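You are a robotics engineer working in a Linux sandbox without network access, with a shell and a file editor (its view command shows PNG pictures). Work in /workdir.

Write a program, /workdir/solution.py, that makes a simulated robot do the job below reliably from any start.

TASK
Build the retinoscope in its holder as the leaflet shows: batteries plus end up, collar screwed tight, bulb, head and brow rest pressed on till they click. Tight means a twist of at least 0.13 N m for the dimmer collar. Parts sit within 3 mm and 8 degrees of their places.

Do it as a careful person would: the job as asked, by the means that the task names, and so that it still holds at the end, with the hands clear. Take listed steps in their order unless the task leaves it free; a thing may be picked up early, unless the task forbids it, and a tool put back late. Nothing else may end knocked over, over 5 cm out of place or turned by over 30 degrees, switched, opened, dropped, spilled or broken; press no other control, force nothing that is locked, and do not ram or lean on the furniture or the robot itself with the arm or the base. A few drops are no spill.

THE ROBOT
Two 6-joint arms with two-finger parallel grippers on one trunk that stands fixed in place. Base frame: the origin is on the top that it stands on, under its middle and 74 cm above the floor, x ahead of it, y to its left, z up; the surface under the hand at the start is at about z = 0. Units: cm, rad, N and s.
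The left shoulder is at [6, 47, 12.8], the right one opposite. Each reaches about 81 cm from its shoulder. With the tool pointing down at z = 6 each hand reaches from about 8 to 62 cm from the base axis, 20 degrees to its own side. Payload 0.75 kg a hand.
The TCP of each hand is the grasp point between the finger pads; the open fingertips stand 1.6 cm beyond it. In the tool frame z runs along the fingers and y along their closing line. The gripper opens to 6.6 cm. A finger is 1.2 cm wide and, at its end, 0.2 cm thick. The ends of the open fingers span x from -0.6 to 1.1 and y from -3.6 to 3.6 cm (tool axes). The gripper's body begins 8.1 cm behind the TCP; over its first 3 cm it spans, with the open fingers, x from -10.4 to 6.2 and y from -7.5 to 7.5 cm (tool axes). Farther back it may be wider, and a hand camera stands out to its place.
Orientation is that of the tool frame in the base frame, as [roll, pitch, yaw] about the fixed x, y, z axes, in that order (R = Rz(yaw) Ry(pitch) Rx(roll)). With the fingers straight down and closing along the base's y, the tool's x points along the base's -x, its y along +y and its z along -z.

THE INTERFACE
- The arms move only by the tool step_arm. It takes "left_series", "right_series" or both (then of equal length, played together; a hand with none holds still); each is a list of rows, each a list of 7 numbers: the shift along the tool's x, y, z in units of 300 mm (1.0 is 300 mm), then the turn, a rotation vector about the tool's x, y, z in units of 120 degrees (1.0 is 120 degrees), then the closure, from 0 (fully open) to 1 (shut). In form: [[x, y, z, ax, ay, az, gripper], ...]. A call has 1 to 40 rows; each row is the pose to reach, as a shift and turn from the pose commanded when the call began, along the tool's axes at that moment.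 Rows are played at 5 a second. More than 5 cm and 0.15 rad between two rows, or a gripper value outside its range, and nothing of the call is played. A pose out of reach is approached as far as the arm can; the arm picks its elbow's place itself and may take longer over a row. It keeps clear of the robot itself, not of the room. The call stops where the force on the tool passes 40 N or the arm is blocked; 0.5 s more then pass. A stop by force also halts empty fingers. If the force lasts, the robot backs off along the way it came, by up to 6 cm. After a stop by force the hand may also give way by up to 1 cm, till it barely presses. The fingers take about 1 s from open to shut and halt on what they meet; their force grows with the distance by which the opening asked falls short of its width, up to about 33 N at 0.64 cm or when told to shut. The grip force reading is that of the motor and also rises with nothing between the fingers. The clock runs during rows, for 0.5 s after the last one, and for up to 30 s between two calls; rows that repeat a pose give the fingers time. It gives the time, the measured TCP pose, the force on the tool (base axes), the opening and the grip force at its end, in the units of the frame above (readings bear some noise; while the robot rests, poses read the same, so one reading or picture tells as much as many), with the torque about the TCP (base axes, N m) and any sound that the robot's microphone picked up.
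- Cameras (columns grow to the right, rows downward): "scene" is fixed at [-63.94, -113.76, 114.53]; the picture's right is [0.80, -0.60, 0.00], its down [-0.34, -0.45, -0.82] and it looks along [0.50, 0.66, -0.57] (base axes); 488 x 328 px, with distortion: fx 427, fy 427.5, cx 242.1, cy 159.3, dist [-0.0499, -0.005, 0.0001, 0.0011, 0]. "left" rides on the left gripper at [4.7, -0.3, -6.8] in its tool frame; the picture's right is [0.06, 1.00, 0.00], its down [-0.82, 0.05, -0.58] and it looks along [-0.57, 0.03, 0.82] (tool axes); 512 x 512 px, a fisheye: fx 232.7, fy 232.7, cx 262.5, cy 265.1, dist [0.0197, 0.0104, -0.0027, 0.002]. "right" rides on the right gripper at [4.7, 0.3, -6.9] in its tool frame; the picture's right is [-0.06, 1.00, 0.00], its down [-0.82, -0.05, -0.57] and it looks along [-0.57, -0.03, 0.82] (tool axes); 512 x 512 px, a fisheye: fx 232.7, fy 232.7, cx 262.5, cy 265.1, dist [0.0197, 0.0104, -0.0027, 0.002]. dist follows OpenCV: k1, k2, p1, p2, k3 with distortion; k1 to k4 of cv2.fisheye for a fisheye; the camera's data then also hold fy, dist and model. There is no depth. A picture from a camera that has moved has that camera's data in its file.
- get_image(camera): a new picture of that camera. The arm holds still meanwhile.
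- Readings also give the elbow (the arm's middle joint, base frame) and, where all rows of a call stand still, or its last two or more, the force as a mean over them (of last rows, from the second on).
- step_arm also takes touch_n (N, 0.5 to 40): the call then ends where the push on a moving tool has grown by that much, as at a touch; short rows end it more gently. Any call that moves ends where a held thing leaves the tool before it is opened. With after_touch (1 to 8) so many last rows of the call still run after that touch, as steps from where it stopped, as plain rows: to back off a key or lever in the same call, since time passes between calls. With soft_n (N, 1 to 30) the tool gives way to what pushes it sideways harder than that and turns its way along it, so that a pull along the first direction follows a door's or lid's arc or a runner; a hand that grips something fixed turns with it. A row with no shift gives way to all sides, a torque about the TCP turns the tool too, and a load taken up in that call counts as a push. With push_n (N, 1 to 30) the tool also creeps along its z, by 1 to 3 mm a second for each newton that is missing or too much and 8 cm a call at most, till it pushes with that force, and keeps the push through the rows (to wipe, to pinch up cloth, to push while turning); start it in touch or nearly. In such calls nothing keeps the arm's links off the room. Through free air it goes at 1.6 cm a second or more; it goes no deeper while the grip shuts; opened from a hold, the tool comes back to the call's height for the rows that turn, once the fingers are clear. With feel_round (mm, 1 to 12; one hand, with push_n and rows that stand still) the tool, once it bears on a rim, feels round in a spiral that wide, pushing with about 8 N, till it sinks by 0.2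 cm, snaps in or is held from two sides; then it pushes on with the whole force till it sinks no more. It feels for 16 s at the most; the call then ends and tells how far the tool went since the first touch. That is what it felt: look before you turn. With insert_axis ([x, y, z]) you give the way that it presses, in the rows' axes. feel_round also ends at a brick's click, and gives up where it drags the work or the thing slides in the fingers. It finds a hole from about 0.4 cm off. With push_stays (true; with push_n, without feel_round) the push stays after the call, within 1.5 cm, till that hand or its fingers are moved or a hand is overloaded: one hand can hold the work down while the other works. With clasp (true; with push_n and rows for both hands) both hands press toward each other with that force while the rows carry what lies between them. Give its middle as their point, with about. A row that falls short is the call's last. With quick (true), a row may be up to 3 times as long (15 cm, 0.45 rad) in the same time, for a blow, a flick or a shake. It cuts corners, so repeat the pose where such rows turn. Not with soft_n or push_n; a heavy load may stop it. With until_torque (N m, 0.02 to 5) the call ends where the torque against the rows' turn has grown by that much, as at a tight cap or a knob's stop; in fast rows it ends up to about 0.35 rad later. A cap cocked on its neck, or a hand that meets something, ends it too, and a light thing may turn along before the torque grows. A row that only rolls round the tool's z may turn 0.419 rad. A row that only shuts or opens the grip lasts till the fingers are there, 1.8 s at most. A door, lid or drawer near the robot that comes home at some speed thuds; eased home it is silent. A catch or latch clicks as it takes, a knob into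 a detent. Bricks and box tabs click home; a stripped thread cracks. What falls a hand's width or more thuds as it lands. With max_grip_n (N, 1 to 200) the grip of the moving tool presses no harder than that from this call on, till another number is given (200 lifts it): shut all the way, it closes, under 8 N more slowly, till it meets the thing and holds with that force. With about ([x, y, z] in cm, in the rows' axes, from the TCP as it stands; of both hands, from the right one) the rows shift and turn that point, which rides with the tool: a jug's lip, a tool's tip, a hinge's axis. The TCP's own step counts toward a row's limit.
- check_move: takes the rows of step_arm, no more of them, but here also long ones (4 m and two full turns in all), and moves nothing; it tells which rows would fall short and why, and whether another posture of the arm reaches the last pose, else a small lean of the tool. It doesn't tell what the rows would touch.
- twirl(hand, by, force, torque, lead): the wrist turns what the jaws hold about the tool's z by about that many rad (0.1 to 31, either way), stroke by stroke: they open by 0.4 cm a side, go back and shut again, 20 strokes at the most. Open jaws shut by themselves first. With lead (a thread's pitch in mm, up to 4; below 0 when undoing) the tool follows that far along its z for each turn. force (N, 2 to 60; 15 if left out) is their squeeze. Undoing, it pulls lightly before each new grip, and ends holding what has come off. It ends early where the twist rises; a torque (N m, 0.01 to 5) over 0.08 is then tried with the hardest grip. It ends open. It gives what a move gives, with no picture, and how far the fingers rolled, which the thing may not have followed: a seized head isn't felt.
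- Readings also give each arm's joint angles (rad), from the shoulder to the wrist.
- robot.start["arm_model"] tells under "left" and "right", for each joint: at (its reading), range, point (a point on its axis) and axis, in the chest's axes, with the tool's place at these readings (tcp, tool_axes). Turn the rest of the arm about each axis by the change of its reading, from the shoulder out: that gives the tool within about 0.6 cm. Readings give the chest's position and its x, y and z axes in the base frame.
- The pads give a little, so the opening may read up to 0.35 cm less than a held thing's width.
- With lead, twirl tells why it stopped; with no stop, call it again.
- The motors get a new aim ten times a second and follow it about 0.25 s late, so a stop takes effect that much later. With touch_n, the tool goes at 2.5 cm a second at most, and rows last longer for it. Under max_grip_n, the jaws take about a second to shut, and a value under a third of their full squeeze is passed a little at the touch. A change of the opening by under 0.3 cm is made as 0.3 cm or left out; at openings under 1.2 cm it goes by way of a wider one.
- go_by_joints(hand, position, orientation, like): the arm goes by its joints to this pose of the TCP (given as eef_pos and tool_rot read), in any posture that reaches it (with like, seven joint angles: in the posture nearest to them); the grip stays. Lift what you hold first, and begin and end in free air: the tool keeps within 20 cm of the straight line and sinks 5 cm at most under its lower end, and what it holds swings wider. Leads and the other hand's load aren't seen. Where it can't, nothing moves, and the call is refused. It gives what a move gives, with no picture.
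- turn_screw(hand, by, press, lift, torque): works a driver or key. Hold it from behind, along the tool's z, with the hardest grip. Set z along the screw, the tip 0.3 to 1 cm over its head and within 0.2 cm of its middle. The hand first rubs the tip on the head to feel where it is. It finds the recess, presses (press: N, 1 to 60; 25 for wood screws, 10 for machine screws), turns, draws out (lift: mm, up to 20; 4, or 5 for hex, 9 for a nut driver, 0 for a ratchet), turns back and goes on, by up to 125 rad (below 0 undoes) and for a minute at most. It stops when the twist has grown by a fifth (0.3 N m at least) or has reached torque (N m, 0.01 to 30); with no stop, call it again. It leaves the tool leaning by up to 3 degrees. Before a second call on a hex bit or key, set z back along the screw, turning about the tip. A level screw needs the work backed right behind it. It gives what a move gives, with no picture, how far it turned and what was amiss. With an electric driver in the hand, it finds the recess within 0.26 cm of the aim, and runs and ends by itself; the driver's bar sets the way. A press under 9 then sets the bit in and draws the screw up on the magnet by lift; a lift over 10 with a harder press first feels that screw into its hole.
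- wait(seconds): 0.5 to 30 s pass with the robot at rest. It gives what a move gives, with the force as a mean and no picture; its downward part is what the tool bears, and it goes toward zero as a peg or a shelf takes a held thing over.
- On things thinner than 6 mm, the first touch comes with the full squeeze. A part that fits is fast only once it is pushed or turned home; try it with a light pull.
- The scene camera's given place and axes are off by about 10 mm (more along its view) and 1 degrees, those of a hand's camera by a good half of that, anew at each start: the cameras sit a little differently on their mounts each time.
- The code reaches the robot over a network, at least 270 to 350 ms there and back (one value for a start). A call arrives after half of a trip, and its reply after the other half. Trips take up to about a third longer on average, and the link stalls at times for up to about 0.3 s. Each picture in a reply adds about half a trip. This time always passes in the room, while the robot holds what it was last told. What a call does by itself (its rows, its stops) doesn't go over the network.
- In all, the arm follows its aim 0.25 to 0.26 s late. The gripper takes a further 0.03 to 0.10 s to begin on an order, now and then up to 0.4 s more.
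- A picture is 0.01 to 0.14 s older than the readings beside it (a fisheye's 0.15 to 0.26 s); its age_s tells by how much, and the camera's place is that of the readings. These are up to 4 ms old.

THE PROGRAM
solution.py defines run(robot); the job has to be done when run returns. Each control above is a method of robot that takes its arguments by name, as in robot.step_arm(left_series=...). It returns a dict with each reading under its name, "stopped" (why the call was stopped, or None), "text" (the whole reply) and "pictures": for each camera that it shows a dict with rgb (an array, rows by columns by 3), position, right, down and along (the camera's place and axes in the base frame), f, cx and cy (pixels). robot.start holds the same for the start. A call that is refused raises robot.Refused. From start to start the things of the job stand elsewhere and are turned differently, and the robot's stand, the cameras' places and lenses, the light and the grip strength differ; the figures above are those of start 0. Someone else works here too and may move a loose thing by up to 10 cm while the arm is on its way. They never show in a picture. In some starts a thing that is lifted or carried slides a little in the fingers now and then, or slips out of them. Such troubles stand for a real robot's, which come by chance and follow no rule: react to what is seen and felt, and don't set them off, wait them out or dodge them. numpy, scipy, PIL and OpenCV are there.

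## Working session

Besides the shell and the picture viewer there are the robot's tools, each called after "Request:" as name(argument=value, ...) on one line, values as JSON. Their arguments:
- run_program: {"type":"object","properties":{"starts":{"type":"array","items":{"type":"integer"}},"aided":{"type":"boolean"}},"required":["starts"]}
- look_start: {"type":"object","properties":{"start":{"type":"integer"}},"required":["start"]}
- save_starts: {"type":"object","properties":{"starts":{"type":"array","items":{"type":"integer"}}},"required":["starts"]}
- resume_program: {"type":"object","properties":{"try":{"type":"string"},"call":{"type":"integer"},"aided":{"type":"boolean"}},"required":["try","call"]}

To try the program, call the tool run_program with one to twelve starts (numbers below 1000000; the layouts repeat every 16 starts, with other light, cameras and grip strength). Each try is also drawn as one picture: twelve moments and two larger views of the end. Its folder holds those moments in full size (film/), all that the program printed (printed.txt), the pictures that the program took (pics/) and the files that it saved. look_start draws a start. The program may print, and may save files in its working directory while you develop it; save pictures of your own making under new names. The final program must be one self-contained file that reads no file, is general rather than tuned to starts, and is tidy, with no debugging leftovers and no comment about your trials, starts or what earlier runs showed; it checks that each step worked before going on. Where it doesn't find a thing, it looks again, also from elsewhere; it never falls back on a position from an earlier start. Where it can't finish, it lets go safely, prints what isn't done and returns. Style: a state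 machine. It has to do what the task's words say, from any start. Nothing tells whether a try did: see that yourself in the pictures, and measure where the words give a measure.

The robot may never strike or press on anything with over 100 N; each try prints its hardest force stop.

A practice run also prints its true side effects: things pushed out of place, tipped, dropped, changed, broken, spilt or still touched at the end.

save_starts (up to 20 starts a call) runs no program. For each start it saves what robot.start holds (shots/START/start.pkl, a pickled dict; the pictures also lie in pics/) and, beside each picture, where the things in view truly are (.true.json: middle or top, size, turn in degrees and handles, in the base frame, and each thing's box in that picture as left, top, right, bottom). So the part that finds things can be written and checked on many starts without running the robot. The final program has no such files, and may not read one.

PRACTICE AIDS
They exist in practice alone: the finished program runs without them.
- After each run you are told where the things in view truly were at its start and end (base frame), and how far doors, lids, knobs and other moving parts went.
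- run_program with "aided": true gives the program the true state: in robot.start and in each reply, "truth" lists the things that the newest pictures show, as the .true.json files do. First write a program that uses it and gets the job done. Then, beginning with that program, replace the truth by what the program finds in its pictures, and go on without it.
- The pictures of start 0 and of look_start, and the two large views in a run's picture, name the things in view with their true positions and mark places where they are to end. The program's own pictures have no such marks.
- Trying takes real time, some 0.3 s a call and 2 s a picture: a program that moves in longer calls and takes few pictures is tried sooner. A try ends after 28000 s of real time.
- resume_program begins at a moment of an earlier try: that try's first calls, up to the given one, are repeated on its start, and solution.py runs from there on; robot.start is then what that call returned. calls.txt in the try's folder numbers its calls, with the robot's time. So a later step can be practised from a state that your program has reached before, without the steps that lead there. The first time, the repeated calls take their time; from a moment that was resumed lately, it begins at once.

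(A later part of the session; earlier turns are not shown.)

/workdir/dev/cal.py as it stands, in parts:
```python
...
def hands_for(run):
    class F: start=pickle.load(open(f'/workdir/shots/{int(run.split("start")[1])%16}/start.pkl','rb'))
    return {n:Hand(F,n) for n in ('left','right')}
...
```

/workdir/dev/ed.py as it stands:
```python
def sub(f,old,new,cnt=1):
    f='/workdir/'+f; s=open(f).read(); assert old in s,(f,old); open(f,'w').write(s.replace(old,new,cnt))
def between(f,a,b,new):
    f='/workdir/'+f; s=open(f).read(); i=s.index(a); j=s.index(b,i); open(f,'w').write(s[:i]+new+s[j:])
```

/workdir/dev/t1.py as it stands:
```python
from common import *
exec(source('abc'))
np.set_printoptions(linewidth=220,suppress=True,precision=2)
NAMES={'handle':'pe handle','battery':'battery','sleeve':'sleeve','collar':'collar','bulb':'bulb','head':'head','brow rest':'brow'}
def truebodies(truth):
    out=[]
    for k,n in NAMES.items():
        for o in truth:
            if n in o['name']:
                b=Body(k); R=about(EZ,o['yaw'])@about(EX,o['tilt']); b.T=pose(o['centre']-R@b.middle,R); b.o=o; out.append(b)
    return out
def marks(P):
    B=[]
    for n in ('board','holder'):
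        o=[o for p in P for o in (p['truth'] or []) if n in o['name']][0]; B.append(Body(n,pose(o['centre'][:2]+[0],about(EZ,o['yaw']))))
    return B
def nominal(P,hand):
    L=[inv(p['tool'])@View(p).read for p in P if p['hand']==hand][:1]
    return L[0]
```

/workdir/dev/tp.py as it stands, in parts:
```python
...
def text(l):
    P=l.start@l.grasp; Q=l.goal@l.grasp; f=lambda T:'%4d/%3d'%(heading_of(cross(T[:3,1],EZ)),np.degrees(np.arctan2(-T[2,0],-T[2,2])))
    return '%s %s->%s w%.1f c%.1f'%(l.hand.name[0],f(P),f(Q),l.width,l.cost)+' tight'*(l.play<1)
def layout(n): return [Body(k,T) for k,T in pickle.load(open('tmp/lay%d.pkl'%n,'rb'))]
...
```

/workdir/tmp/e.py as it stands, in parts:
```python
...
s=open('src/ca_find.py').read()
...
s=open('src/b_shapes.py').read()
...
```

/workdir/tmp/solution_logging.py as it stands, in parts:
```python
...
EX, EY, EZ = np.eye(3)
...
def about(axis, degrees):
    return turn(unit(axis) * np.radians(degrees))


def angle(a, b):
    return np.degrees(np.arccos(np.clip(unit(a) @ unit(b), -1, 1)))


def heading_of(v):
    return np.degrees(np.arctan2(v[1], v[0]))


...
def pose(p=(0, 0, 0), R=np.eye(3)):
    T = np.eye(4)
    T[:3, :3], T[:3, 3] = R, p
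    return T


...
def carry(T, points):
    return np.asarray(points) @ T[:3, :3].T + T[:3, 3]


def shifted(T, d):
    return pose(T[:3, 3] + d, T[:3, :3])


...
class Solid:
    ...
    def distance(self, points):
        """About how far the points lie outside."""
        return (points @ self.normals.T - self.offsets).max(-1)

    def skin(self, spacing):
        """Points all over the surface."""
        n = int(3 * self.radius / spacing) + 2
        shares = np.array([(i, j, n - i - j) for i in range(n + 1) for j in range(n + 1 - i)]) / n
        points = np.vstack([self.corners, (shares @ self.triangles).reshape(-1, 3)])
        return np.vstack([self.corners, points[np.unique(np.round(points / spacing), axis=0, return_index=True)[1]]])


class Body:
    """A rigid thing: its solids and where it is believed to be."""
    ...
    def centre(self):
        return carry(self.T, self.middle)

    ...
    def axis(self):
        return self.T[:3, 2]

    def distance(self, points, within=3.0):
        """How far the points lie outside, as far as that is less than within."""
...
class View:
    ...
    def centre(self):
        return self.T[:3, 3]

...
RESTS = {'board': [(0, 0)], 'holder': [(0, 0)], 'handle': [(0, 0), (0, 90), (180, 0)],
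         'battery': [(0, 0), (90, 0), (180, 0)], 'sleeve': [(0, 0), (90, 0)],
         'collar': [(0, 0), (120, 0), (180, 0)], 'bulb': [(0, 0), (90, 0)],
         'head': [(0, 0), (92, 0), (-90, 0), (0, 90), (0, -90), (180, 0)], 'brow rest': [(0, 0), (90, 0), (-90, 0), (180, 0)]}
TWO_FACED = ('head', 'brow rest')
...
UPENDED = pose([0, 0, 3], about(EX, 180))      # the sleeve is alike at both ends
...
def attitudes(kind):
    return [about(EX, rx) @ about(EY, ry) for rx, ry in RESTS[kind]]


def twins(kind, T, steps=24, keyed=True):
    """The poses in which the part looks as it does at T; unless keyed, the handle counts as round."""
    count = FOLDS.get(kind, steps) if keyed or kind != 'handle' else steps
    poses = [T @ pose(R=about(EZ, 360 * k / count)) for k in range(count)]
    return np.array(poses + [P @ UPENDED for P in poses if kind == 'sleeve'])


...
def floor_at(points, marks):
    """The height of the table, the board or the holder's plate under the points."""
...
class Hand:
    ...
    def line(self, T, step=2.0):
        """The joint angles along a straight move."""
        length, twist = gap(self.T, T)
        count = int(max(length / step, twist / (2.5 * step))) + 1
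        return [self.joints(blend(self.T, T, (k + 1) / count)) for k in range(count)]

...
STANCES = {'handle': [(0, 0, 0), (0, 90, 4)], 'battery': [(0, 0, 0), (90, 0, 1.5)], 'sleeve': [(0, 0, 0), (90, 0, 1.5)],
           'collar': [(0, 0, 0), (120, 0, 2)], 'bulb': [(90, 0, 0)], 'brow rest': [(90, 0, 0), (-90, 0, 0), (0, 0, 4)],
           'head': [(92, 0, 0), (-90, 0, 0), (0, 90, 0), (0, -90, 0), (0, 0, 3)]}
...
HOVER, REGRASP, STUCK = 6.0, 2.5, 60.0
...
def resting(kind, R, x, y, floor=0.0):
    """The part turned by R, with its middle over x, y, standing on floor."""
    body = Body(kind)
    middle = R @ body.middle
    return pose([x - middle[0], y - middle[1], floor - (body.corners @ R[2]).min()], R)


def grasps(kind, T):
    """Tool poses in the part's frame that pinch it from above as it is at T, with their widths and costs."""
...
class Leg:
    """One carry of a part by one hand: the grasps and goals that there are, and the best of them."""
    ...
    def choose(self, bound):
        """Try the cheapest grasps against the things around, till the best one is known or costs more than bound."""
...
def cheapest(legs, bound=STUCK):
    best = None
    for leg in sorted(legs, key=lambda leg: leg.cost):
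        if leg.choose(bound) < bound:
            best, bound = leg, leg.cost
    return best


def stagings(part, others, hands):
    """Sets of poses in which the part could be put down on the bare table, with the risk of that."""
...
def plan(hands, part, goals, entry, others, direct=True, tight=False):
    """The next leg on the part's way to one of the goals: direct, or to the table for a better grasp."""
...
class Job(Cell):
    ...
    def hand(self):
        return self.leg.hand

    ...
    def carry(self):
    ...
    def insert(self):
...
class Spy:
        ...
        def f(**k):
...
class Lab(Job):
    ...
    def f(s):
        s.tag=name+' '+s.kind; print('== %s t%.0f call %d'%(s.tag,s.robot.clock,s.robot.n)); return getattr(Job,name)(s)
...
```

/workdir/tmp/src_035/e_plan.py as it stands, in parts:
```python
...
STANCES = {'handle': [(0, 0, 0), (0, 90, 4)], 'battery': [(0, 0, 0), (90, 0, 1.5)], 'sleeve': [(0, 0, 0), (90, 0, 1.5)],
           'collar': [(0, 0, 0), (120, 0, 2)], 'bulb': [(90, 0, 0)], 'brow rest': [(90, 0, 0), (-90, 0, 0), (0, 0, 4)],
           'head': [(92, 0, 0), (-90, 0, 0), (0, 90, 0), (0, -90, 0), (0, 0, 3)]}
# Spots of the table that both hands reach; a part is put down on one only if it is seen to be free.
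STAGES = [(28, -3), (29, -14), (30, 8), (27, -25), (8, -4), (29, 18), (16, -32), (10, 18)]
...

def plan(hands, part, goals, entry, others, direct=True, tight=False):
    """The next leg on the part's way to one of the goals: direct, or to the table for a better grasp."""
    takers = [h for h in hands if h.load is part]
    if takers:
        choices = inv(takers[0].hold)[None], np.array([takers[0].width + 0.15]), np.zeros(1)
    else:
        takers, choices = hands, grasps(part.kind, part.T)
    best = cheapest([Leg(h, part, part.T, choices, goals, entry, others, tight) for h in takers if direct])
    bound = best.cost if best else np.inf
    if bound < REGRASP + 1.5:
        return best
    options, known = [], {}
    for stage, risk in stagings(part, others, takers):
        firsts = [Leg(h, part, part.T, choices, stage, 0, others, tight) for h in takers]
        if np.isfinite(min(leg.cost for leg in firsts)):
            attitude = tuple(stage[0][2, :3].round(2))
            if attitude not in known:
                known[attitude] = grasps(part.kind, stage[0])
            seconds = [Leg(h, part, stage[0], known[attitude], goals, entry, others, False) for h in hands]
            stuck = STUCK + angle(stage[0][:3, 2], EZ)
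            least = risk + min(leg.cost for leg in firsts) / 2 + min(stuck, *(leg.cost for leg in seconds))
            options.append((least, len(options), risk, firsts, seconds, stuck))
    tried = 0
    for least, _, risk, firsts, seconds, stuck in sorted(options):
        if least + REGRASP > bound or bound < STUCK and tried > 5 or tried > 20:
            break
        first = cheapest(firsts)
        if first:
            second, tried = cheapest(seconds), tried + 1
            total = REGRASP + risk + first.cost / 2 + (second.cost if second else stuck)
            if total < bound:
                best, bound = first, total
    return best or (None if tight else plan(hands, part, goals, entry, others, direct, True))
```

```bash
cd /workdir; cat dev/tp.py; cat dev/tpall.sh; ls tmp/lay*.pkl | head -20; cat dev/mklay.py | head -30
```

```text
from cal import *
exec(source('ef'))
HOME={'handle':(1.2,2.2),'battery':(9.8,2.2),'collar':(11.3,0.7),'bulb':(13.0,1.0),'sleeve':(12.4,3.8),'head':(14.0,2.3),'brow rest':(20.2,0.6)}
def text(l):
    P=l.start@l.grasp; Q=l.goal@l.grasp; f=lambda T:'%4d/%3d'%(heading_of(cross(T[:3,1],EZ)),np.degrees(np.arctan2(-T[2,0],-T[2,2])))
    return '%s %s->%s w%.1f c%.1f'%(l.hand.name[0],f(P),f(Q),l.width,l.cost)+' tight'*(l.play<1)
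def layout(n): return [Body(k,T) for k,T in pickle.load(open('tmp/lay%d.pkl'%n,'rb'))]
if __name__=='__main__':
 kinds=[a for a in sys.argv[1:] if not a.isdigit()]
 for n in [int(a)%16 for a in sys.argv[1:] if a.isdigit()]:
    H=list(hands_for(f'start{n}').values()); B=layout(n); holder=B[1]; fixed=[Body('mast',pose()),Body('backdrop',pose())]+[Body('pedestal',pose(h.shoulder*[1,1,0])) for h in H]
    for kind in ('handle','battery','battery','collar','bulb','sleeve','head','brow rest'):
        part=[b for b in B if b.kind==kind and not hasattr(b,'done')][0]; z,entry=HOME[kind]; t=time.time(); goal=holder.T@pose([0,0,z])
        if not kinds or kind in kinds:
          l=plan(H,part,twins(kind,goal),entry,fixed+[b for b in B if b is not part])
          if kinds or l is None or not l.final or l.cost>5: print(' '.join(('%d %s t%d %.0fs '%(n,kind,angle(part.axis,EZ),time.time()-t)+('NONE' if l is None else text(l)+('' if l.final else '  THEN t%d '%angle(l.goal[:3,2],EZ)+(text(l.then) if l.then else 'stuck')))).split()),flush=True)
        part.T=goal if kind!='battery' else shifted(goal,[0,0,-4]); part.done=1
(timeout 280 python3 dev/tp.py 0 1 2 3 4 5 6 7 > tmp/p1.txt & timeout 280 python3 dev/tp.py 8 9 10 11 12 13 14 15 > tmp/p2.txt; wait); cat tmp/p1.txt tmp/p2.txt | awk '/^--/{n=$2;next}{print n,$0}' | tr -s ' ' > tmp/p.txt
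tmp/lay0.pkl
tmp/lay1.pkl
tmp/lay10.pkl
tmp/lay11.pkl
tmp/lay12.pkl
tmp/lay13.pkl
tmp/lay14.pkl
tmp/lay15.pkl
tmp/lay2.pkl
tmp/lay3.pkl
tmp/lay4.pkl
tmp/lay5.pkl
tmp/lay6.pkl
tmp/lay7.pkl
tmp/lay8.pkl
tmp/lay9.pkl
tmp/layouts.pkl
"""true layouts -> tmp/layN.pkl: survey detections snapped to the truth (pose sign resolved by the detection)"""
from td import *
import json
for run in runs(sys.argv[1:]):
    P=load(run); G=gauge(P); n=int(run.split('start')[1])%16; T=truth(P,range(8))
    c=Cell.__new__(Cell); B=[Body(*b) for b in P[7]['scene']]; c.fixtures=B[:2]; c.board,c.holder=B[2:4]; c.stack=[]; V=views(P,range(8))
    c.find_parts(V,['battery']+list(CONSPICUOUS)); out=[(b.kind,G@b.T) for b in c.marks]; msg=''
    for b in c.loose:
        if b.kind=='brow rest':
            i=[i for i in range(9,len(P),2) if P[i]['tag']=='inspect '+b.kind][0]
            if n!=6: find_tab(b,views(P,[i-1,i]),c.without(b))
        b.T=G@b.T; o=min([o for o in T if NAMES[b.kind] in o['name']],key=lambda o:np.linalg.norm(b.centre-o['centre']))
        if o['tilt']<2: R=about(EZ,o['yaw'])
        elif b.kind in('head','brow rest') and abs(b.T[2,0])<0.5: R=max((about(EZ,o['yaw'])@about(EX,s*o['tilt']) for s in(1,-1)),key=lambda R:R[:,2]@b.axis)
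        else:
            ax=b.axis if angle(b.axis,EZ)>3 else about(EZ,o['yaw'])@EX; R=swing(b.axis,about(cross(EZ,ax),o['tilt'])@EZ)@b.T[:3,:3]
        msg+=' %s %.0f'%(b.kind,angle(R[:,2],b.axis))*int(angle(R[:,2],b.axis)>8)
        out.append((b.kind,pose(np.array(o['centre'])-R@b.middle,R)))
    pickle.dump(out,open('tmp/lay%d.pkl'%n,'wb')); print(n,msg)
```

```bash
cd /workdir; cat > dev/trand.py <<'EOF'
"""trand.py seed count: planner chains for parts at random places and in random ways of resting"""
from tp import *
SE={'handle':(1.2,3.4),'battery':(9.8,12.0),'collar':(11.4,12.0),'bulb':(13.1,14.1),'sleeve':(12.5,16.3),'head':(14.2,16.3),'brow rest':(20.45,21.1)}
ORD=['handle','battery','battery','collar','bulb','sleeve','head','brow rest']
def case(seed):
    rng=np.random.default_rng(seed); n=int(rng.integers(16)); k=int(rng.choice([0,1,3,4,5,6,7])); kind=ORD[k]
    H=list(hands_for(f'start{n}').values()); B=layout(n); board,holder=B[:2]
    holder.T=pose(holder.T[:3,3],about(EZ,rng.uniform(0,360)))
    fixed=[Body('mast',pose()),Body('backdrop',pose())]+[Body('pedestal',pose(h.shoulder*[1,1,0])) for h in H]
    for done in ORD[:k]:
        b=[b for b in B if b.kind==done and not hasattr(b,'done')][0]; b.done=1; b.T=holder.T@pose([0,0,SE[done][0]-4*(done=='battery')])
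    part=[b for b in B if b.kind==kind and not hasattr(b,'done')][0]; others=fixed+[b for b in B if b is not part]
    r=int(rng.integers(len(RESTS[kind])))
    for _ in range(300):
        xy=board.T[:2,3]+rng.uniform(-13,13,2); R=about(EZ,rng.uniform(0,360))@attitudes(kind)[r]
        T=resting(kind,R,*xy); f=floor_at(carry(T,part.corners),[board,holder])
        if np.ptp(f)>0.01: continue
        T=shifted(T,f.max()*EZ); P=carry(T,np.vstack([s.skin(0.5) for s in part.solids])); P=P[P[:,2]>f.max()+0.05]
        if min(b.distance(P).min() for b in others)>0.04: break
    else: return None
    part.T=T; return n,kind,r,H,part,holder,others
def chain(seed):
    c=case(seed)
    if c is None: return
    n,kind,r,H,part,holder,others=c; home,free=SE[kind]; goals=twins(kind,holder.T@pose([0,0,home])); msg=[]; t=time.time(); where=part.centre.round(0); ok=False
    for step in range(6):
        l=plan(H,part,goals,free-home,others,kind!='handle' or part.axis[2]>0.98)
        if l is None: msg.append('NONE'); break
        msg.append('%s c%.0f%s %s'%(l.hand.name[0],l.cost,'T'*(l.play<1),'final' if l.final else 't%d'%angle(l.goal[:3,2],EZ)))
        if l.final: ok=True; break
        part.T=l.goal@UPENDED if kind=='sleeve' and l.goal[2,2]<-0.9 else l.goal
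    print('OK ' if ok else 'BAD',seed,'lay',n,kind,RESTS[kind][r],where,'%.0fs'%(time.time()-t),' | '.join(msg),flush=True)
if __name__=='__main__':
    for seed in range(int(sys.argv[1]),int(sys.argv[1])+int(sys.argv[2])): chain(seed)
EOF
export OMP_NUM_THREADS=1 OPENBLAS_NUM_THREADS=1; (timeout 540 python3 dev/trand.py 0 400 > tmp/r1.txt 2>&1 & timeout 540 python3 dev/trand.py 1000 400 > tmp/r2.txt 2>&1; wait); cat tmp/r1.txt tmp/r2.txt | cut -c1-3 | sort | uniq -c; grep -hv '^OK' tmp/r1.txt tmp/r2.txt | cut -c1-160 | head -40
```

```text
      2 BAD
    117 OK 
BAD 7 lay 15 sleeve (90, 0) [ 1. -6.  1.] 87s NONE
BAD 1034 lay 9 brow rest (180, 0) [20. -3.  1.] 101s r c1 t179 | r c3 t89 | r c1 t89 | r c1 t89 | r c1 t89 | r c1 t89
```

```bash
cd /workdir; cat > dev/tr2.py <<'EOF'
from trand import *
n,kind,r,H,part,holder,others=case(1034)
print(holder.T[:3,3],heading_of(holder.T[:3,0]),[(b.kind,b.centre.round(0)) for b in others])
home,free=SE[kind]; goals=twins(kind,holder.T@pose([0,0,home]))
for rx in (90,-90,0):
  for yaw in range(0,360,30) if rx else (0,90,180,270):
    out=[]
    for xy in ((28,-3),(29,-14),(30,8)):
        T=resting(kind,about(EZ,yaw)@about(EX,rx),*xy); G=grasps(kind,T)
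        L=[Leg(h,part,T,G,goals,free-home,others,False) for h in H]
        out+=['%5.1f/%5.1f'%(l.cost,l.choose(60)) for l in L]
    print(rx,yaw,*out)
EOF
export OMP_NUM_THREADS=1 OPENBLAS_NUM_THREADS=1; timeout 500 python3 dev/tr2.py; awk '$1=="OK"{n=gsub(/\|/,"|"); c[$5" "n]++} END{for(k in c) print k, c[k]}' tmp/r1.txt tmp/r2.txt | sort | tr '\n' ';'; echo; grep -h "^OK" tmp/r1.txt tmp/r2.txt | grep -E "c(1[0-9]|[2-5][0-9])T? final|\|.*\|.*\|" | cut -c1-150
```

```text
[20.11 12.74 -0.05] 57.9977190806924 [('mast', array([-8.,  0., 30.])), ('backdrop', array([52.,  0., 14.])), ('pedestal', array([ 6., 47.,  5.])), ('pedestal', array([  6., -47.,   5.])), ('board', array([ 14., -15.,   1.])), ('holder', array([20., 13.,  2.])), ('sleeve', array([20., 13., 14.])), ('battery', array([20., 13.,  8.])), ('battery', array([20., 13.,  8.])), ('head', array([20., 13., 18.])), ('handle', array([20., 13.,  7.])), ('bulb', array([20., 13., 15.])), ('collar', array([20., 13., 13.]))]
90 0   inf/  inf   inf/  inf   inf/  inf   inf/  inf   3.1/  4.1   inf/  inf
90 30   inf/  inf   inf/  inf   inf/  inf   inf/  inf   3.3/  4.0   inf/  inf
90 60   inf/  inf   inf/  inf   inf/  inf   inf/  inf   3.1/  4.8   inf/  inf
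90 90   inf/  inf   inf/  inf   inf/  inf   inf/  inf   2.6/  4.9   inf/  inf
90 120   2.6/  4.3   inf/  inf   inf/  inf   inf/  inf   2.5/  4.9   inf/  inf
90 150   2.5/  3.2   inf/  inf   2.8/  inf   inf/  inf   2.5/  4.6   inf/  inf
90 180   3.1/  5.6   inf/  inf   2.7/  inf   inf/  inf   2.6/  3.5   inf/  inf
90 210   4.5/  inf   inf/  inf   3.2/  inf   inf/  inf   4.8/  inf   inf/  inf
90 240   2.5/  3.4   inf/  inf   2.5/  3.4   inf/  inf   2.8/  inf   inf/  inf
90 270   2.5/  2.9   inf/  inf   inf/  inf   inf/  inf   2.5/  inf   inf/  inf
90 300   3.2/  3.5   inf/  inf   inf/  inf   inf/  inf   2.5/  inf   inf/  inf
90 330   inf/  inf   inf/  inf   inf/  inf   inf/  inf   2.5/  4.3   inf/  inf
-90 0   inf/  inf   inf/  inf   inf/  inf   inf/  inf   inf/  inf   inf/  inf
-90 30   inf/  inf   inf/  inf   inf/  inf   inf/  inf   inf/  inf   inf/  inf
-90 60   inf/  inf   inf/  inf   inf/  inf   inf/  inf   inf/  inf   inf/  inf
-90 90   inf/  inf   inf/  inf   inf/  inf   inf/  inf   inf/  inf   inf/  inf
-90 120   inf/  inf   inf/  inf   inf/  inf   inf/  inf   inf/  inf   inf/  inf
-90 150   inf/  inf   inf/  inf   inf/  inf   inf/  inf   inf/  inf   inf/  inf
-90 180   inf/  inf   inf/  inf   inf/  inf   inf/  inf   inf/  inf   inf/  inf
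-90 210   inf/  inf   inf/  inf   inf/  inf   inf/  inf   inf/  inf   inf/  inf
-90 240   inf/  inf   inf/  inf   inf/  inf   inf/  inf   inf/  inf   inf/  inf
-90 270   inf/  inf   inf/  inf   inf/  inf   inf/  inf   inf/  inf   inf/  inf
-90 300   inf/  inf   inf/  inf   inf/  inf   inf/  inf   inf/  inf   inf/  inf
-90 330   inf/  inf   inf/  inf   inf/  inf   inf/  inf   inf/  inf   inf/  inf
0 0   0.7/  1.2   1.7/  2.5   1.5/  inf   1.7/  2.5   0.7/  1.1   1.9/  inf
0 90   0.7/  1.1   2.1/  2.8   1.5/  inf   1.9/  2.7   0.7/  1.1   1.8/  2.5
0 180   0.7/  1.2   1.8/  inf   2.4/  inf   1.7/  inf   0.7/  1.0   inf/  inf
0 270   0.7/  1.1   inf/  inf   1.8/  inf   1.8/  2.7   0.7/  0.9   inf/  inf
battery 0 13;battery 1 5;brow 0 8;brow 1 5;brow 2 1;bulb 0 12;collar 0 12;collar 1 9;handle 0 7;handle 1 5;handle 2 5;head 0 7;head 1 14;sleeve 0 14;
```

```bash
cd /workdir; cat > dev/tr3.py <<'EOF'
from trand import *
n,kind,r,H,part,holder,others=case(1034)
home,free=SE[kind]; goals=twins(kind,holder.T@pose([0,0,home])); entry=free-home
for step in range(3):
    l=plan(H,part,goals,entry,others); part.T=l.goal; print(text(l),l.goal[:3,3].round(1),l.goal[2,:3].round(2),heading_of(l.goal[:3,0]).round())
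choices=grasps(kind,part.T); options=[]; known={}
for stage,risk in stagings(part,others,H):
    firsts=[Leg(h,part,part.T,choices,stage,0,others,False) for h in H]
    if np.isfinite(min(l.cost for l in firsts)):
        att=tuple(stage[0][2,:3].round(2))
        if att not in known: known[att]=grasps(kind,stage[0])
        seconds=[Leg(h,part,stage[0],known[att],goals,entry,others,False) for h in H]
        stuck=STUCK+angle(stage[0][:3,2],EZ)
        options.append((risk+min(l.cost for l in firsts)/2+min(stuck,*(l.cost for l in seconds)),len(options),risk,firsts,seconds,stage[0]))
for least,_,risk,firsts,seconds,T in sorted(options)[:26]:
    c0=min(l.cost for l in firsts); f=cheapest(firsts); s=cheapest(seconds) if f else None
    print('%.1f'%least,risk,T[2,:3].round(1),T[:2,3].round(0),'y%d'%heading_of(T[:3,0]),'first %.1f'%c0,f and '%.1f'%f.cost,s and '%.1f'%s.cost)
print(len(options),{a:sum(tuple(o[5][2,:3].round(2))==a for o in options) for a in known})
EOF
export OMP_NUM_THREADS=1 OPENBLAS_NUM_THREADS=1; timeout 500 python3 dev/tr3.py
```

```text
r   84/ -4->  84/ -4 w1.4 c1.3 [28.  -3.   1.8] [ 0.  0. -1.] 84.0
r   -5/ 50-> 119/-39 w4.4 c3.3 [ 28.6 -13.2   0.7] [ 0. -1.  0.] -150.0
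r  -60/  0->  90/  0 w4.4 c0.9 [28.  -3.9  0.7] [ 0. -1.  0.] 0.0
6.2 4 [0. 0. 1.] [10. 18.] y0 first 2.9 None None
6.2 4 [0. 0. 1.] [10. 18.] y29 first 2.9 None None
6.2 4 [0. 0. 1.] [10. 18.] y59 first 2.9 None None
6.2 4 [0. 0. 1.] [10. 18.] y89 first 2.9 None None
6.2 4 [0. 0. 1.] [10. 18.] y119 first 2.9 None None
6.2 4 [0. 0. 1.] [28. -3.] y149 first 2.9 None None
6.2 4 [0. 0. 1.] [10. 18.] y-120 first 2.9 None None
6.2 4 [0. 0. 1.] [28. -3.] y-90 first 2.9 None None
6.2 4 [0. 0. 1.] [10. 18.] y-90 first 2.9 None None
6.2 4 [0. 0. 1.] [10. 18.] y-60 first 2.9 None None
6.2 4 [0. 0. 1.] [10. 18.] y-30 first 2.9 None None
6.2 4 [0. 0. 1.] [10. 18.] y149 first 2.9 None None
6.2 4 [0. 0. 1.] [28. -3.] y-120 first 3.0 None None
6.2 4 [0. 0. 1.] [28. -3.] y119 first 3.0 None None
6.5 4 [0. 0. 1.] [28. -3.] y179 first 3.5 None None
6.5 4 [0. 0. 1.] [28. -3.] y-60 first 3.6 None None
6.5 4 [0. 0. 1.] [28. -3.] y29 first 3.6 None None
6.5 4 [0. 0. 1.] [10. 18.] y-150 first 3.6 None None
6.6 4 [0. 0. 1.] [28. -3.] y59 first 3.8 None None
7.2 4 [0. 0. 1.] [28. -3.] y0 first 4.9 None None
7.2 4 [0. 0. 1.] [ 29. -14.] y29 first 3.6 None None
7.2 4 [0. 0. 1.] [ 29. -14.] y179 first 3.0 None None
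7.4 4 [0. 0. 1.] [ 29. -14.] y149 first 3.4 None None
7.6 4 [0. 0. 1.] [ 29. -14.] y0 first 4.2 None None
7.6 4 [0. 0. 1.] [ 29. -14.] y-90 first 3.6 None None
7.7 4 [0. 0. 1.] [ 29. -14.] y59 first 3.6 None None
102 {(np.float64(0.0), np.float64(-1.0), np.float64(0.0)): 72, (np.float64(0.0), np.float64(0.0), np.float64(1.0)): 30}
```

```bash
cd /workdir; cat > dev/tr4.py <<'EOF'
from trand import *
kind=sys.argv[1]; home,free=SE[kind]; k=ORD.index(kind)
for n in range(16):
    H=list(hands_for(f'start{n}').values()); B=layout(n); board,holder=B[:2]; y0=heading_of(holder.T[:3,0]); line=[]
    fixed=[Body('mast',pose()),Body('backdrop',pose())]+[Body('pedestal',pose(h.shoulder*[1,1,0])) for h in H]
    part=[b for b in B if b.kind==kind][0]; G={}
    for yaw in [y0]+list(range(0,180,30)):
        holder.T=pose(holder.T[:3,3],about(EZ,yaw)); others=fixed+[board,holder]+[Body(d,holder.T@pose([0,0,SE[d][0]])) for d in ORD[:k] if d!='battery']
        goals=twins(kind,holder.T@pose([0,0,home])); s=''
        for rx,ry,risk in STANCES[kind][:-1]:
            R=about(EX,rx)@about(EY,ry); G.setdefault((rx,ry),None)
            if G[rx,ry] is None: G[rx,ry]=grasps(kind,resting(kind,R,28,0))
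            L=[Leg(h,part,resting(kind,about(EZ,y)@R,*xy),G[rx,ry],goals,free-home,others,False) for h in H for y in range(0,360,60) for xy in ((28,-3),(29,-14))]
            l=cheapest(sorted(L,key=lambda l:l.cost)[:5]); s+='.' if l is None else str(min(int(l.cost/2),9))
        line.append(s)
    print(kind,n,holder.T[:2,3].round(0),'y%d'%y0,*line,flush=True)
EOF
export OMP_NUM_THREADS=1 OPENBLAS_NUM_THREADS=1; (timeout 560 python3 dev/tr4.py 'brow rest' > tmp/r1.txt 2>&1 & timeout 560 python3 dev/tr4.py head > tmp/r2.txt 2>&1; wait); cat tmp/r1.txt tmp/r2.txt
```

```text
brow rest 0 [18.  5.] y9 11 11 11 11 22 11 11
brow rest 1 [17.  9.] y30 11 11 11 11 12 11 11
brow rest 2 [21.  8.] y75 1. 11 11 11 1. 11 11
brow rest 3 [15.  1.] y-159 11 11 11 11 12 11 11
brow rest 4 [18.  7.] y-44 11 11 11 11 12 11 11
brow rest 5 [19.  7.] y119 11 11 11 11 12 11 11
brow rest 6 [21. 11.] y-103 .1 11 11 1. 1. 11 11
brow rest 7 [22.  8.] y23 11 11 11 11 1. 11 11
brow rest 8 [22.  7.] y-108 .1 11 11 11 1. 11 11
brow rest 9 [20. 13.] y50 11 11 11 1. 12 11 11
brow rest 10 [21.  4.] y-95 .1 11 21 21 1. 11 11
brow rest 11 [22.  9.] y-59 11 11 11 12 1. 11 11
brow rest 12 [16. -3.] y42 11 11 11 11 .2 11 11
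brow rest 13 [19.  6.] y48 11 11 11 11 22 11 11
brow rest 14 [22.  8.] y95 12 11 11 11 1. 11 11
brow rest 15 [19. 11.] y131 11 11 11 12 12 11 11
head 0 [18.  5.] y9 1111 1111 1111 1111 1111 1111 1111
head 1 [17.  9.] y30 1101 1111 1101 1101 1101 1101 1111
head 2 [21.  8.] y75 0.11 1111 1111 0111 0111 0111 1111
head 3 [15.  1.] y-159 1111 1111 1011 1011 1111 1111 1111
head 4 [18.  7.] y-44 1111 1111 1111 1111 1111 1111 1111
head 5 [19.  7.] y119 1111 1111 1111 1111 1111 1111 1111
head 6 [21. 11.] y-103 .111 1111 1101 1.01 1101 1101 11.1
head 7 [22.  8.] y23 1111 1111 1111 1111 1111 1111 1111
head 8 [22.  7.] y-108 .111 1111 1111 1111 1111 1111 1111
head 9 [20. 13.] y50 1101 1111 1001 1.01 1101 1101 10.1
head 10 [21.  4.] y-95 .111 1112 1111 1111 1.11 1111 1111
head 11 [22.  9.] y-59 1111 1111 1111 1111 1111 1111 1111
head 12 [16. -3.] y42 1111 1111 1111 1111 .111 1111 1111
head 13 [19.  6.] y48 1111 1111 1111 1111 1111 1111 1111
head 14 [22.  8.] y95 1111 1111 1111 1111 1111 1111 1111
head 15 [19. 11.] y131 1101 1111 1101 1101 1101 1101 1111
```

```bash
cd /workdir; cat dev/ed.py; grep -n "grasps(" src/*.py dev/*.py exp/lab4.py | cut -c1-140; sed -n 1,25p dev/cal.py | cut -c1-200
```

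```text
def sub(f,old,new,cnt=1):
    f='/workdir/'+f; s=open(f).read(); assert old in s,(f,old); open(f,'w').write(s.replace(old,new,cnt))
def between(f,a,b,new):
    f='/workdir/'+f; s=open(f).read(); i=s.index(a); j=s.index(b,i); open(f,'w').write(s[:i]+new+s[j:])
src/e_plan.py:68:def grasps(kind, T):
src/e_plan.py:201:        takers, choices = hands, grasps(part.kind, part.T)
src/e_plan.py:212:                known[attitude] = grasps(part.kind, stage[0])
dev/tq.py:9:        c=grasps(part.kind,part.T); print(len(c[0]))
dev/tr2.py:9:        T=resting(kind,about(EZ,yaw)@about(EX,rx),*xy); G=grasps(kind,T)
dev/tr3.py:6:choices=grasps(kind,part.T); options=[]; known={}
dev/tr3.py:11:        if att not in known: known[att]=grasps(kind,stage[0])
dev/tr4.py:12:            if G[rx,ry] is None: G[rx,ry]=grasps(kind,resting(kind,R,28,0))
"""calibrate the views of a dataset run (truth-seeded); cache poses in tmp/cal_RUN.pkl"""
from t1 import *
exec(source('d'))
def hands_for(run):
    class F: start=pickle.load(open(f'/workdir/shots/{int(run.split("start")[1])%16}/start.pkl','rb'))
    return {n:Hand(F,n) for n in ('left','right')}
def alltruth(P):
    T={}
    for p in P:
        for o in p['truth'] or []: T[o['name'],tuple(o['centre'])]=o
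    return list(T.values())
def calibrate(run):
    P=load(run); H=hands_for(run); B=marks(P); parts=truebodies(alltruth(P)); V=[]
    for n,h in H.items():
        S=[p for p in P if p['hand']==n]; h.nominal=h.mount=nominal(P,n)
        ok=[p for p in S if p['width']>1][:5]; h.mount=find_mount(ok,[p['width'] for p in ok],h.nominal)
        for p in S:
            if p['tag'] in('start','half') or p['width']<1: continue
            h.q,h.width=p['q'],p['width']; v=h.view(p); v.p=p; V.append(v)
    bel={n:Belief(h.doubt) for n,h in H.items()}
    for v in V: bel[v.hand.name].link([v]+v.blockers,v.tool[:3,3],v.basis)
    fit(V[::max(1,len(V)//12)],B,B+parts,list(bel.values()),(30,22,14,8,4))
    G=fit(V,B,B+parts,list(bel.values())+[loose([v]+v.blockers,0.04,0.1) for v in V]+[loose([b],(0.04,0.04,1e-3),(1e-2,1e-2,0.4)) for b in B],(4,3,2))
    sup=[support([g for g in G if g.view is v])[1] for v in V]; print(run,np.min(sup).round(2),np.median(sup).round(2))
    pickle.dump(dict(views=[([i for i,p in enumerate(P) if p is v.p][0],v.T,v.hand.mount,q) for v,q in zip(V,sup)],marks=[b.T for b in B]),open(f'/workdir/tmp/cal_{run}.pkl','wb'))
```

```bash
cd /workdir; python3 - <<'EOF'
import sys; sys.path.insert(0,'dev')
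from ed import *
f='src/e_plan.py'
sub(f,"""           'collar': [(0, 0, 0), (120, 0, 2)], 'bulb': [(90, 0, 0)], 'brow rest': [(90, 0, 0), (-90, 0, 0), (0, 0, 4)],
""","""           'collar': [(0, 0, 0), (120, 0, 2)], 'bulb': [(90, 0, 0)],
           'brow rest': [(90, 0, 0), (-90, 0, 0), (180, 0, 0.5), (0, 0, 4)],
""")
between(f,"def plan(hands","    takers = ",'''def legs_from(start, hands, part, goals, entry, others, known):
    """Each hand's leg to the goals, were the part put down at start; known keeps the grasps for each way of resting."""
    attitude = tuple(start[2, :3].round(2))
    if attitude not in known:
        known[attitude] = grasps(part.kind, start)
    return [Leg(hand, part, start, known[attitude], goals, entry, others, False) for hand in hands]


def stepping_stones(hands, part, goals, entry, others, known):
    """Poses on the table from which the part can be taken to one of the goals: the best few for each way of resting."""
    options = [legs_from(stage[0], hands, part, goals, entry, others, known) for stage, _ in stagings(part, others, hands)]
    stones = []
    for legs in sorted(options, key=lambda legs: min(leg.cost for leg in legs)):
        start = legs[0].start
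        if sum(start[2, :3] @ T[2, :3] > 0.9 for T in stones) < 8 and cheapest(legs):
            stones.append(start)
    return np.array(stones)


def plan(hands, part, goals, entry, others, direct=True, tight=False, detours=2):
    """The next leg on the part's way to one of the goals: direct, or to the table for a better grasp.

    Where one stop on the table is not enough to turn the part over, up to detours more are planned back from the goals.
    """
''')
between(f,"            attitude = tuple(stage[0]","            stuck = ","            seconds = legs_from(stage[0], hands, part, goals, entry, others, known)\n")
sub(f,"""    return best or (None if tight else plan(hands, part, goals, entry, others, direct, True))""",
"""    if best and bound > STUCK and detours and part.kind in TWO_FACED:
        stones = stepping_stones(hands, part, goals, entry, others, known)
        best = len(stones) and plan(hands, part, stones, 0, others, False, tight, detours - 1) or best
    return best or (None if tight else plan(hands, part, goals, entry, others, direct, True, detours))""")
EOF
sed -n '/^def legs_from/,$p' src/e_plan.py | tail -42
cat > dev/tr5.py <<'EOF'
"""tr5.py layouts..: the brow rest on either side, at several yaws"""
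from trand import *
import trand
def case2(n,rx,yaw,xy):
    kind='brow rest'; H=list(hands_for(f'start{n}').values()); B=layout(n); board,holder=B[:2]
    fixed=[Body('mast',pose()),Body('backdrop',pose())]+[Body('pedestal',pose(h.shoulder*[1,1,0])) for h in H]
    others=fixed+[board,holder]+[Body(d,holder.T@pose([0,0,SE[d][0]])) for d in ORD[:7] if d!='battery']
    T=resting(kind,about(EZ,yaw)@about(EX,rx),*xy); part=Body(kind,shifted(T,floor_at(T[None,:3,3],[board])[0]*EZ))
    return n,kind,RESTS[kind].index((rx,0)),H,part,holder,others
for n,rx in ((2,-90),(6,90),(8,90),(10,90)):
    if str(n) in sys.argv[1:]:
        for yaw,xy in ((10,(17,-18)),(100,(27,0)),(190,(11,-18)),(280,(17,-11))):
            trand.case=lambda s:case2(n,rx,yaw,xy); chain(yaw)
EOF
export OMP_NUM_THREADS=1 OPENBLAS_NUM_THREADS=1; (timeout 560 python3 dev/tr5.py 2 6 > tmp/r1.txt 2>&1 & (timeout 100 python3 dev/trand.py 1034 1; timeout 460 python3 dev/tr5.py 8 10) > tmp/r2.txt 2>&1; wait); cat tmp/r1.txt tmp/r2.txt
```

```text
        start = legs[0].start
        if sum(start[2, :3] @ T[2, :3] > 0.9 for T in stones) < 8 and cheapest(legs):
            stones.append(start)
    return np.array(stones)


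def plan(hands, part, goals, entry, others, direct=True, tight=False, detours=2):
    """The next leg on the part's way to one of the goals: direct, or to the table for a better grasp.

    Where one stop on the table is not enough to turn the part over, up to detours more are planned back from the goals.
    """
    takers = [h for h in hands if h.load is part]
    if takers:
        choices = inv(takers[0].hold)[None], np.array([takers[0].width + 0.15]), np.zeros(1)
    else:
        takers, choices = hands, grasps(part.kind, part.T)
    best = cheapest([Leg(h, part, part.T, choices, goals, entry, others, tight) for h in takers if direct])
    bound = best.cost if best else np.inf
    if bound < REGRASP + 1.5:
        return best
    options, known = [], {}
    for stage, risk in stagings(part, others, takers):
        firsts = [Leg(h, part, part.T, choices, stage, 0, others, tight) for h in takers]
        if np.isfinite(min(leg.cost for leg in firsts)):
            seconds = legs_from(stage[0], hands, part, goals, entry, others, known)
            stuck = STUCK + angle(stage[0][:3, 2], EZ)
            least = risk + min(leg.cost for leg in firsts) / 2 + min(stuck, *(leg.cost for leg in seconds))
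            options.append((least, len(options), risk, firsts, seconds, stuck))
    tried = 0
    for least, _, risk, firsts, seconds, stuck in sorted(options):
        if least + REGRASP > bound or bound < STUCK and tried > 5 or tried > 20:
            break
        first = cheapest(firsts)
        if first:
            second, tried = cheapest(seconds), tried + 1
            total = REGRASP + risk + first.cost / 2 + (second.cost if second else stuck)
            if total < bound:
                best, bound = first, total
    if best and bound > STUCK and detours and part.kind in TWO_FACED:
        stones = stepping_stones(hands, part, goals, entry, others, known)
        best = len(stones) and plan(hands, part, stones, 0, others, False, tight, detours - 1) or best
    return best or (None if tight else plan(hands, part, goals, entry, others, direct, True, detours))
OK  10 lay 2 brow rest (-90, 0) [ 17. -18.   1.] 15s r c3 t0 | l c1 final
OK  100 lay 2 brow rest (-90, 0) [27.  0.  1.] 46s r c1 t89 | l c3 t0 | l c1 final
OK  190 lay 2 brow rest (-90, 0) [ 11. -18.   1.] 14s r c4 t0 | l c1 final
OK  280 lay 2 brow rest (-90, 0) [ 17. -11.   1.] 14s r c3 t0 | l c1 final
OK  10 lay 6 brow rest (90, 0) [ 17. -18.   1.] 32s r c1 t89 | l c3 t0 | l c1 final
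OK  100 lay 6 brow rest (90, 0) [27.  0.  1.] 56s l c1 t89 | l c3 t0 | l c1 final
OK  190 lay 6 brow rest (90, 0) [ 11. -18.   1.] 13s r c3 t0 | l c1 final
OK  280 lay 6 brow rest (90, 0) [ 17. -11.   1.] 17s r c3 t0 | l c1 final
OK  1034 lay 9 brow rest (180, 0) [20. -3.  1.] 35s l c1 t179 | l c4 t89 | l c3 final
OK  10 lay 8 brow rest (90, 0) [ 17. -18.   1.] 42s r c1 t89 | r c3 t0 | r c2 final
OK  100 lay 8 brow rest (90, 0) [27.  0.  1.] 36s l c2 t89 | l c3 t0 | l c1 final
OK  190 lay 8 brow rest (90, 0) [ 11. -18.   1.] 15s l c5 t0 | l c1 final
OK  280 lay 8 brow rest (90, 0) [ 17. -11.   1.] 13s r c3 t0 | r c2 final
OK  10 lay 10 brow rest (90, 0) [ 17. -18.   1.] 7s r c4 t0 | l c1 final
OK  100 lay 10 brow rest (90, 0) [27.  0.  1.] 30s l c1 t89 | l c3 t0 | l c1 final
OK  190 lay 10 brow rest (90, 0) [ 11. -18.   1.] 13s r c3 t0 | l c1 final
OK  280 lay 10 brow rest (90, 0) [ 17. -11.   1.] 15s r c3 t0 | l c1 final
```

```bash
cd /workdir; grep -n "brow" src/b_shapes.py | cut -c1-220; grep -n -A3 "'brow rest':" src/b_shapes.py | cut -c1-220 | head; for f in runs/02[4-9]*/printed.txt runs/03[0-46]*/printed.txt; do awk -v f=$f '/^== /{st=$2" "$3} /leg .*stage/ && st ~ /brow/ {print f, $0}' $f; done | sed 's/runs.//; s/.printed.txt//' | cut -c1-110 | tail -30
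```

```text
197:    'brow rest': [Solid(prism(oblong(1.1, 0.55), 0, 0.6), 'steel'),
197:    'brow rest': [Solid(prism(oblong(1.1, 0.55), 0, 0.6), 'steel'),
198-                  Solid(softened(4.37, 1.38, 0.6, 0.3, 0.6, 1.79, 0.21), 'grey')],
199-}
200-
028_start12   leg r -178/0->59/0 w4.4 c0.9 stage t89 [28 -4]
028_start12   leg r -178/0->59/0 w4.4 c0.9 stage t89 [28 -4]
028_start4   leg r 156/0->59/0 w4.4 c0.9 stage t89 [28 -4]
028_start7   leg r -162/0->179/0 w4.4 c0.9 stage t89 [29 -3]
028_start9   leg r 88/50->-30/-39 w4.4 c3.7 stage t89 [30 -14]
028_start9   leg r -30/-39->-30/-37 w4.3 c0.8 stage t89 [30 -14]
030_start32   leg r -75/-9->59/-9 w4.4 c1.0 stage t89 [28 -4]
030_start33   leg l 137/-35->90/-35 w4.3 c1.1 stage t89 [29 -15]
030_start34   leg r 91/0->0/0 w4.4 c0.9 stage t89 [29 -3]
030_start39   leg r 16/25->90/25 w4.4 c1.5 stage t89 [10 19]
030_start40   leg r -17/-45->29/45 w4.4 c3.5 stage t0 [28 -3]
030_start41   leg r 88/-39->149/50 w4.4 c3.9 stage t89 [29 -3]
030_start42   leg r 107/-34->89/55 w4.4 c4.3 stage t0 [29 18]
030_start42   leg r -6/55->30/55 w4.3 c2.8 stage t0 [29 18]
030_start43   leg r 121/-8->-120/-24 w4.4 c1.6 stage t89 [10 17]
030_start44   leg r 90/-19->-30/-20 w1.8 c3.9 stage t89 [28 -4]
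031_start36   leg r 157/0->59/0 w4.4 c0.9 stage t89 [28 -4]
031_start47   leg l -28/49->-150/-39 w4.4 c3.7 stage t89 [9 18]
031_start48   leg r -75/-9->59/-9 w4.4 c1.0 stage t89 [28 -4]
031_start49   leg l 30/0->-179/0 w1.4 c0.0 stage t0 [10 18]
031_start50   leg r 91/0->0/0 w4.4 c0.9 stage t89 [29 -3]
031_start57   leg r 89/-39->119/50 w4.4 c3.9 stage t89 [29 -15]
031_start59   leg r -58/-1->59/15 w4.4 c1.1 stage t89 [28 -4]
031_start60   leg r 91/-19->-30/-20 w1.8 c3.9 stage t89 [28 -4]
031_start60   leg r 90/-9->-30/-10 w1.8 c7.4 stage t89 [28 -4]
032_start66   leg r 90/0->0/0 w4.4 c0.9 stage t89 [29 -3]
032_start72   leg r -18/-44->29/45 w4.4 c3.5 stage t0 [28 -3]
032_start73   leg r 87/-39->119/50 w4.4 c4.0 stage t89 [29 -15]
032_start76   leg r 91/-19->-30/-20 w1.8 c4.1 stage t89 [28 -4]
036_start1015   leg r 16/0->0/0 w4.4 c0.9 stage t89 [29 -3]
```

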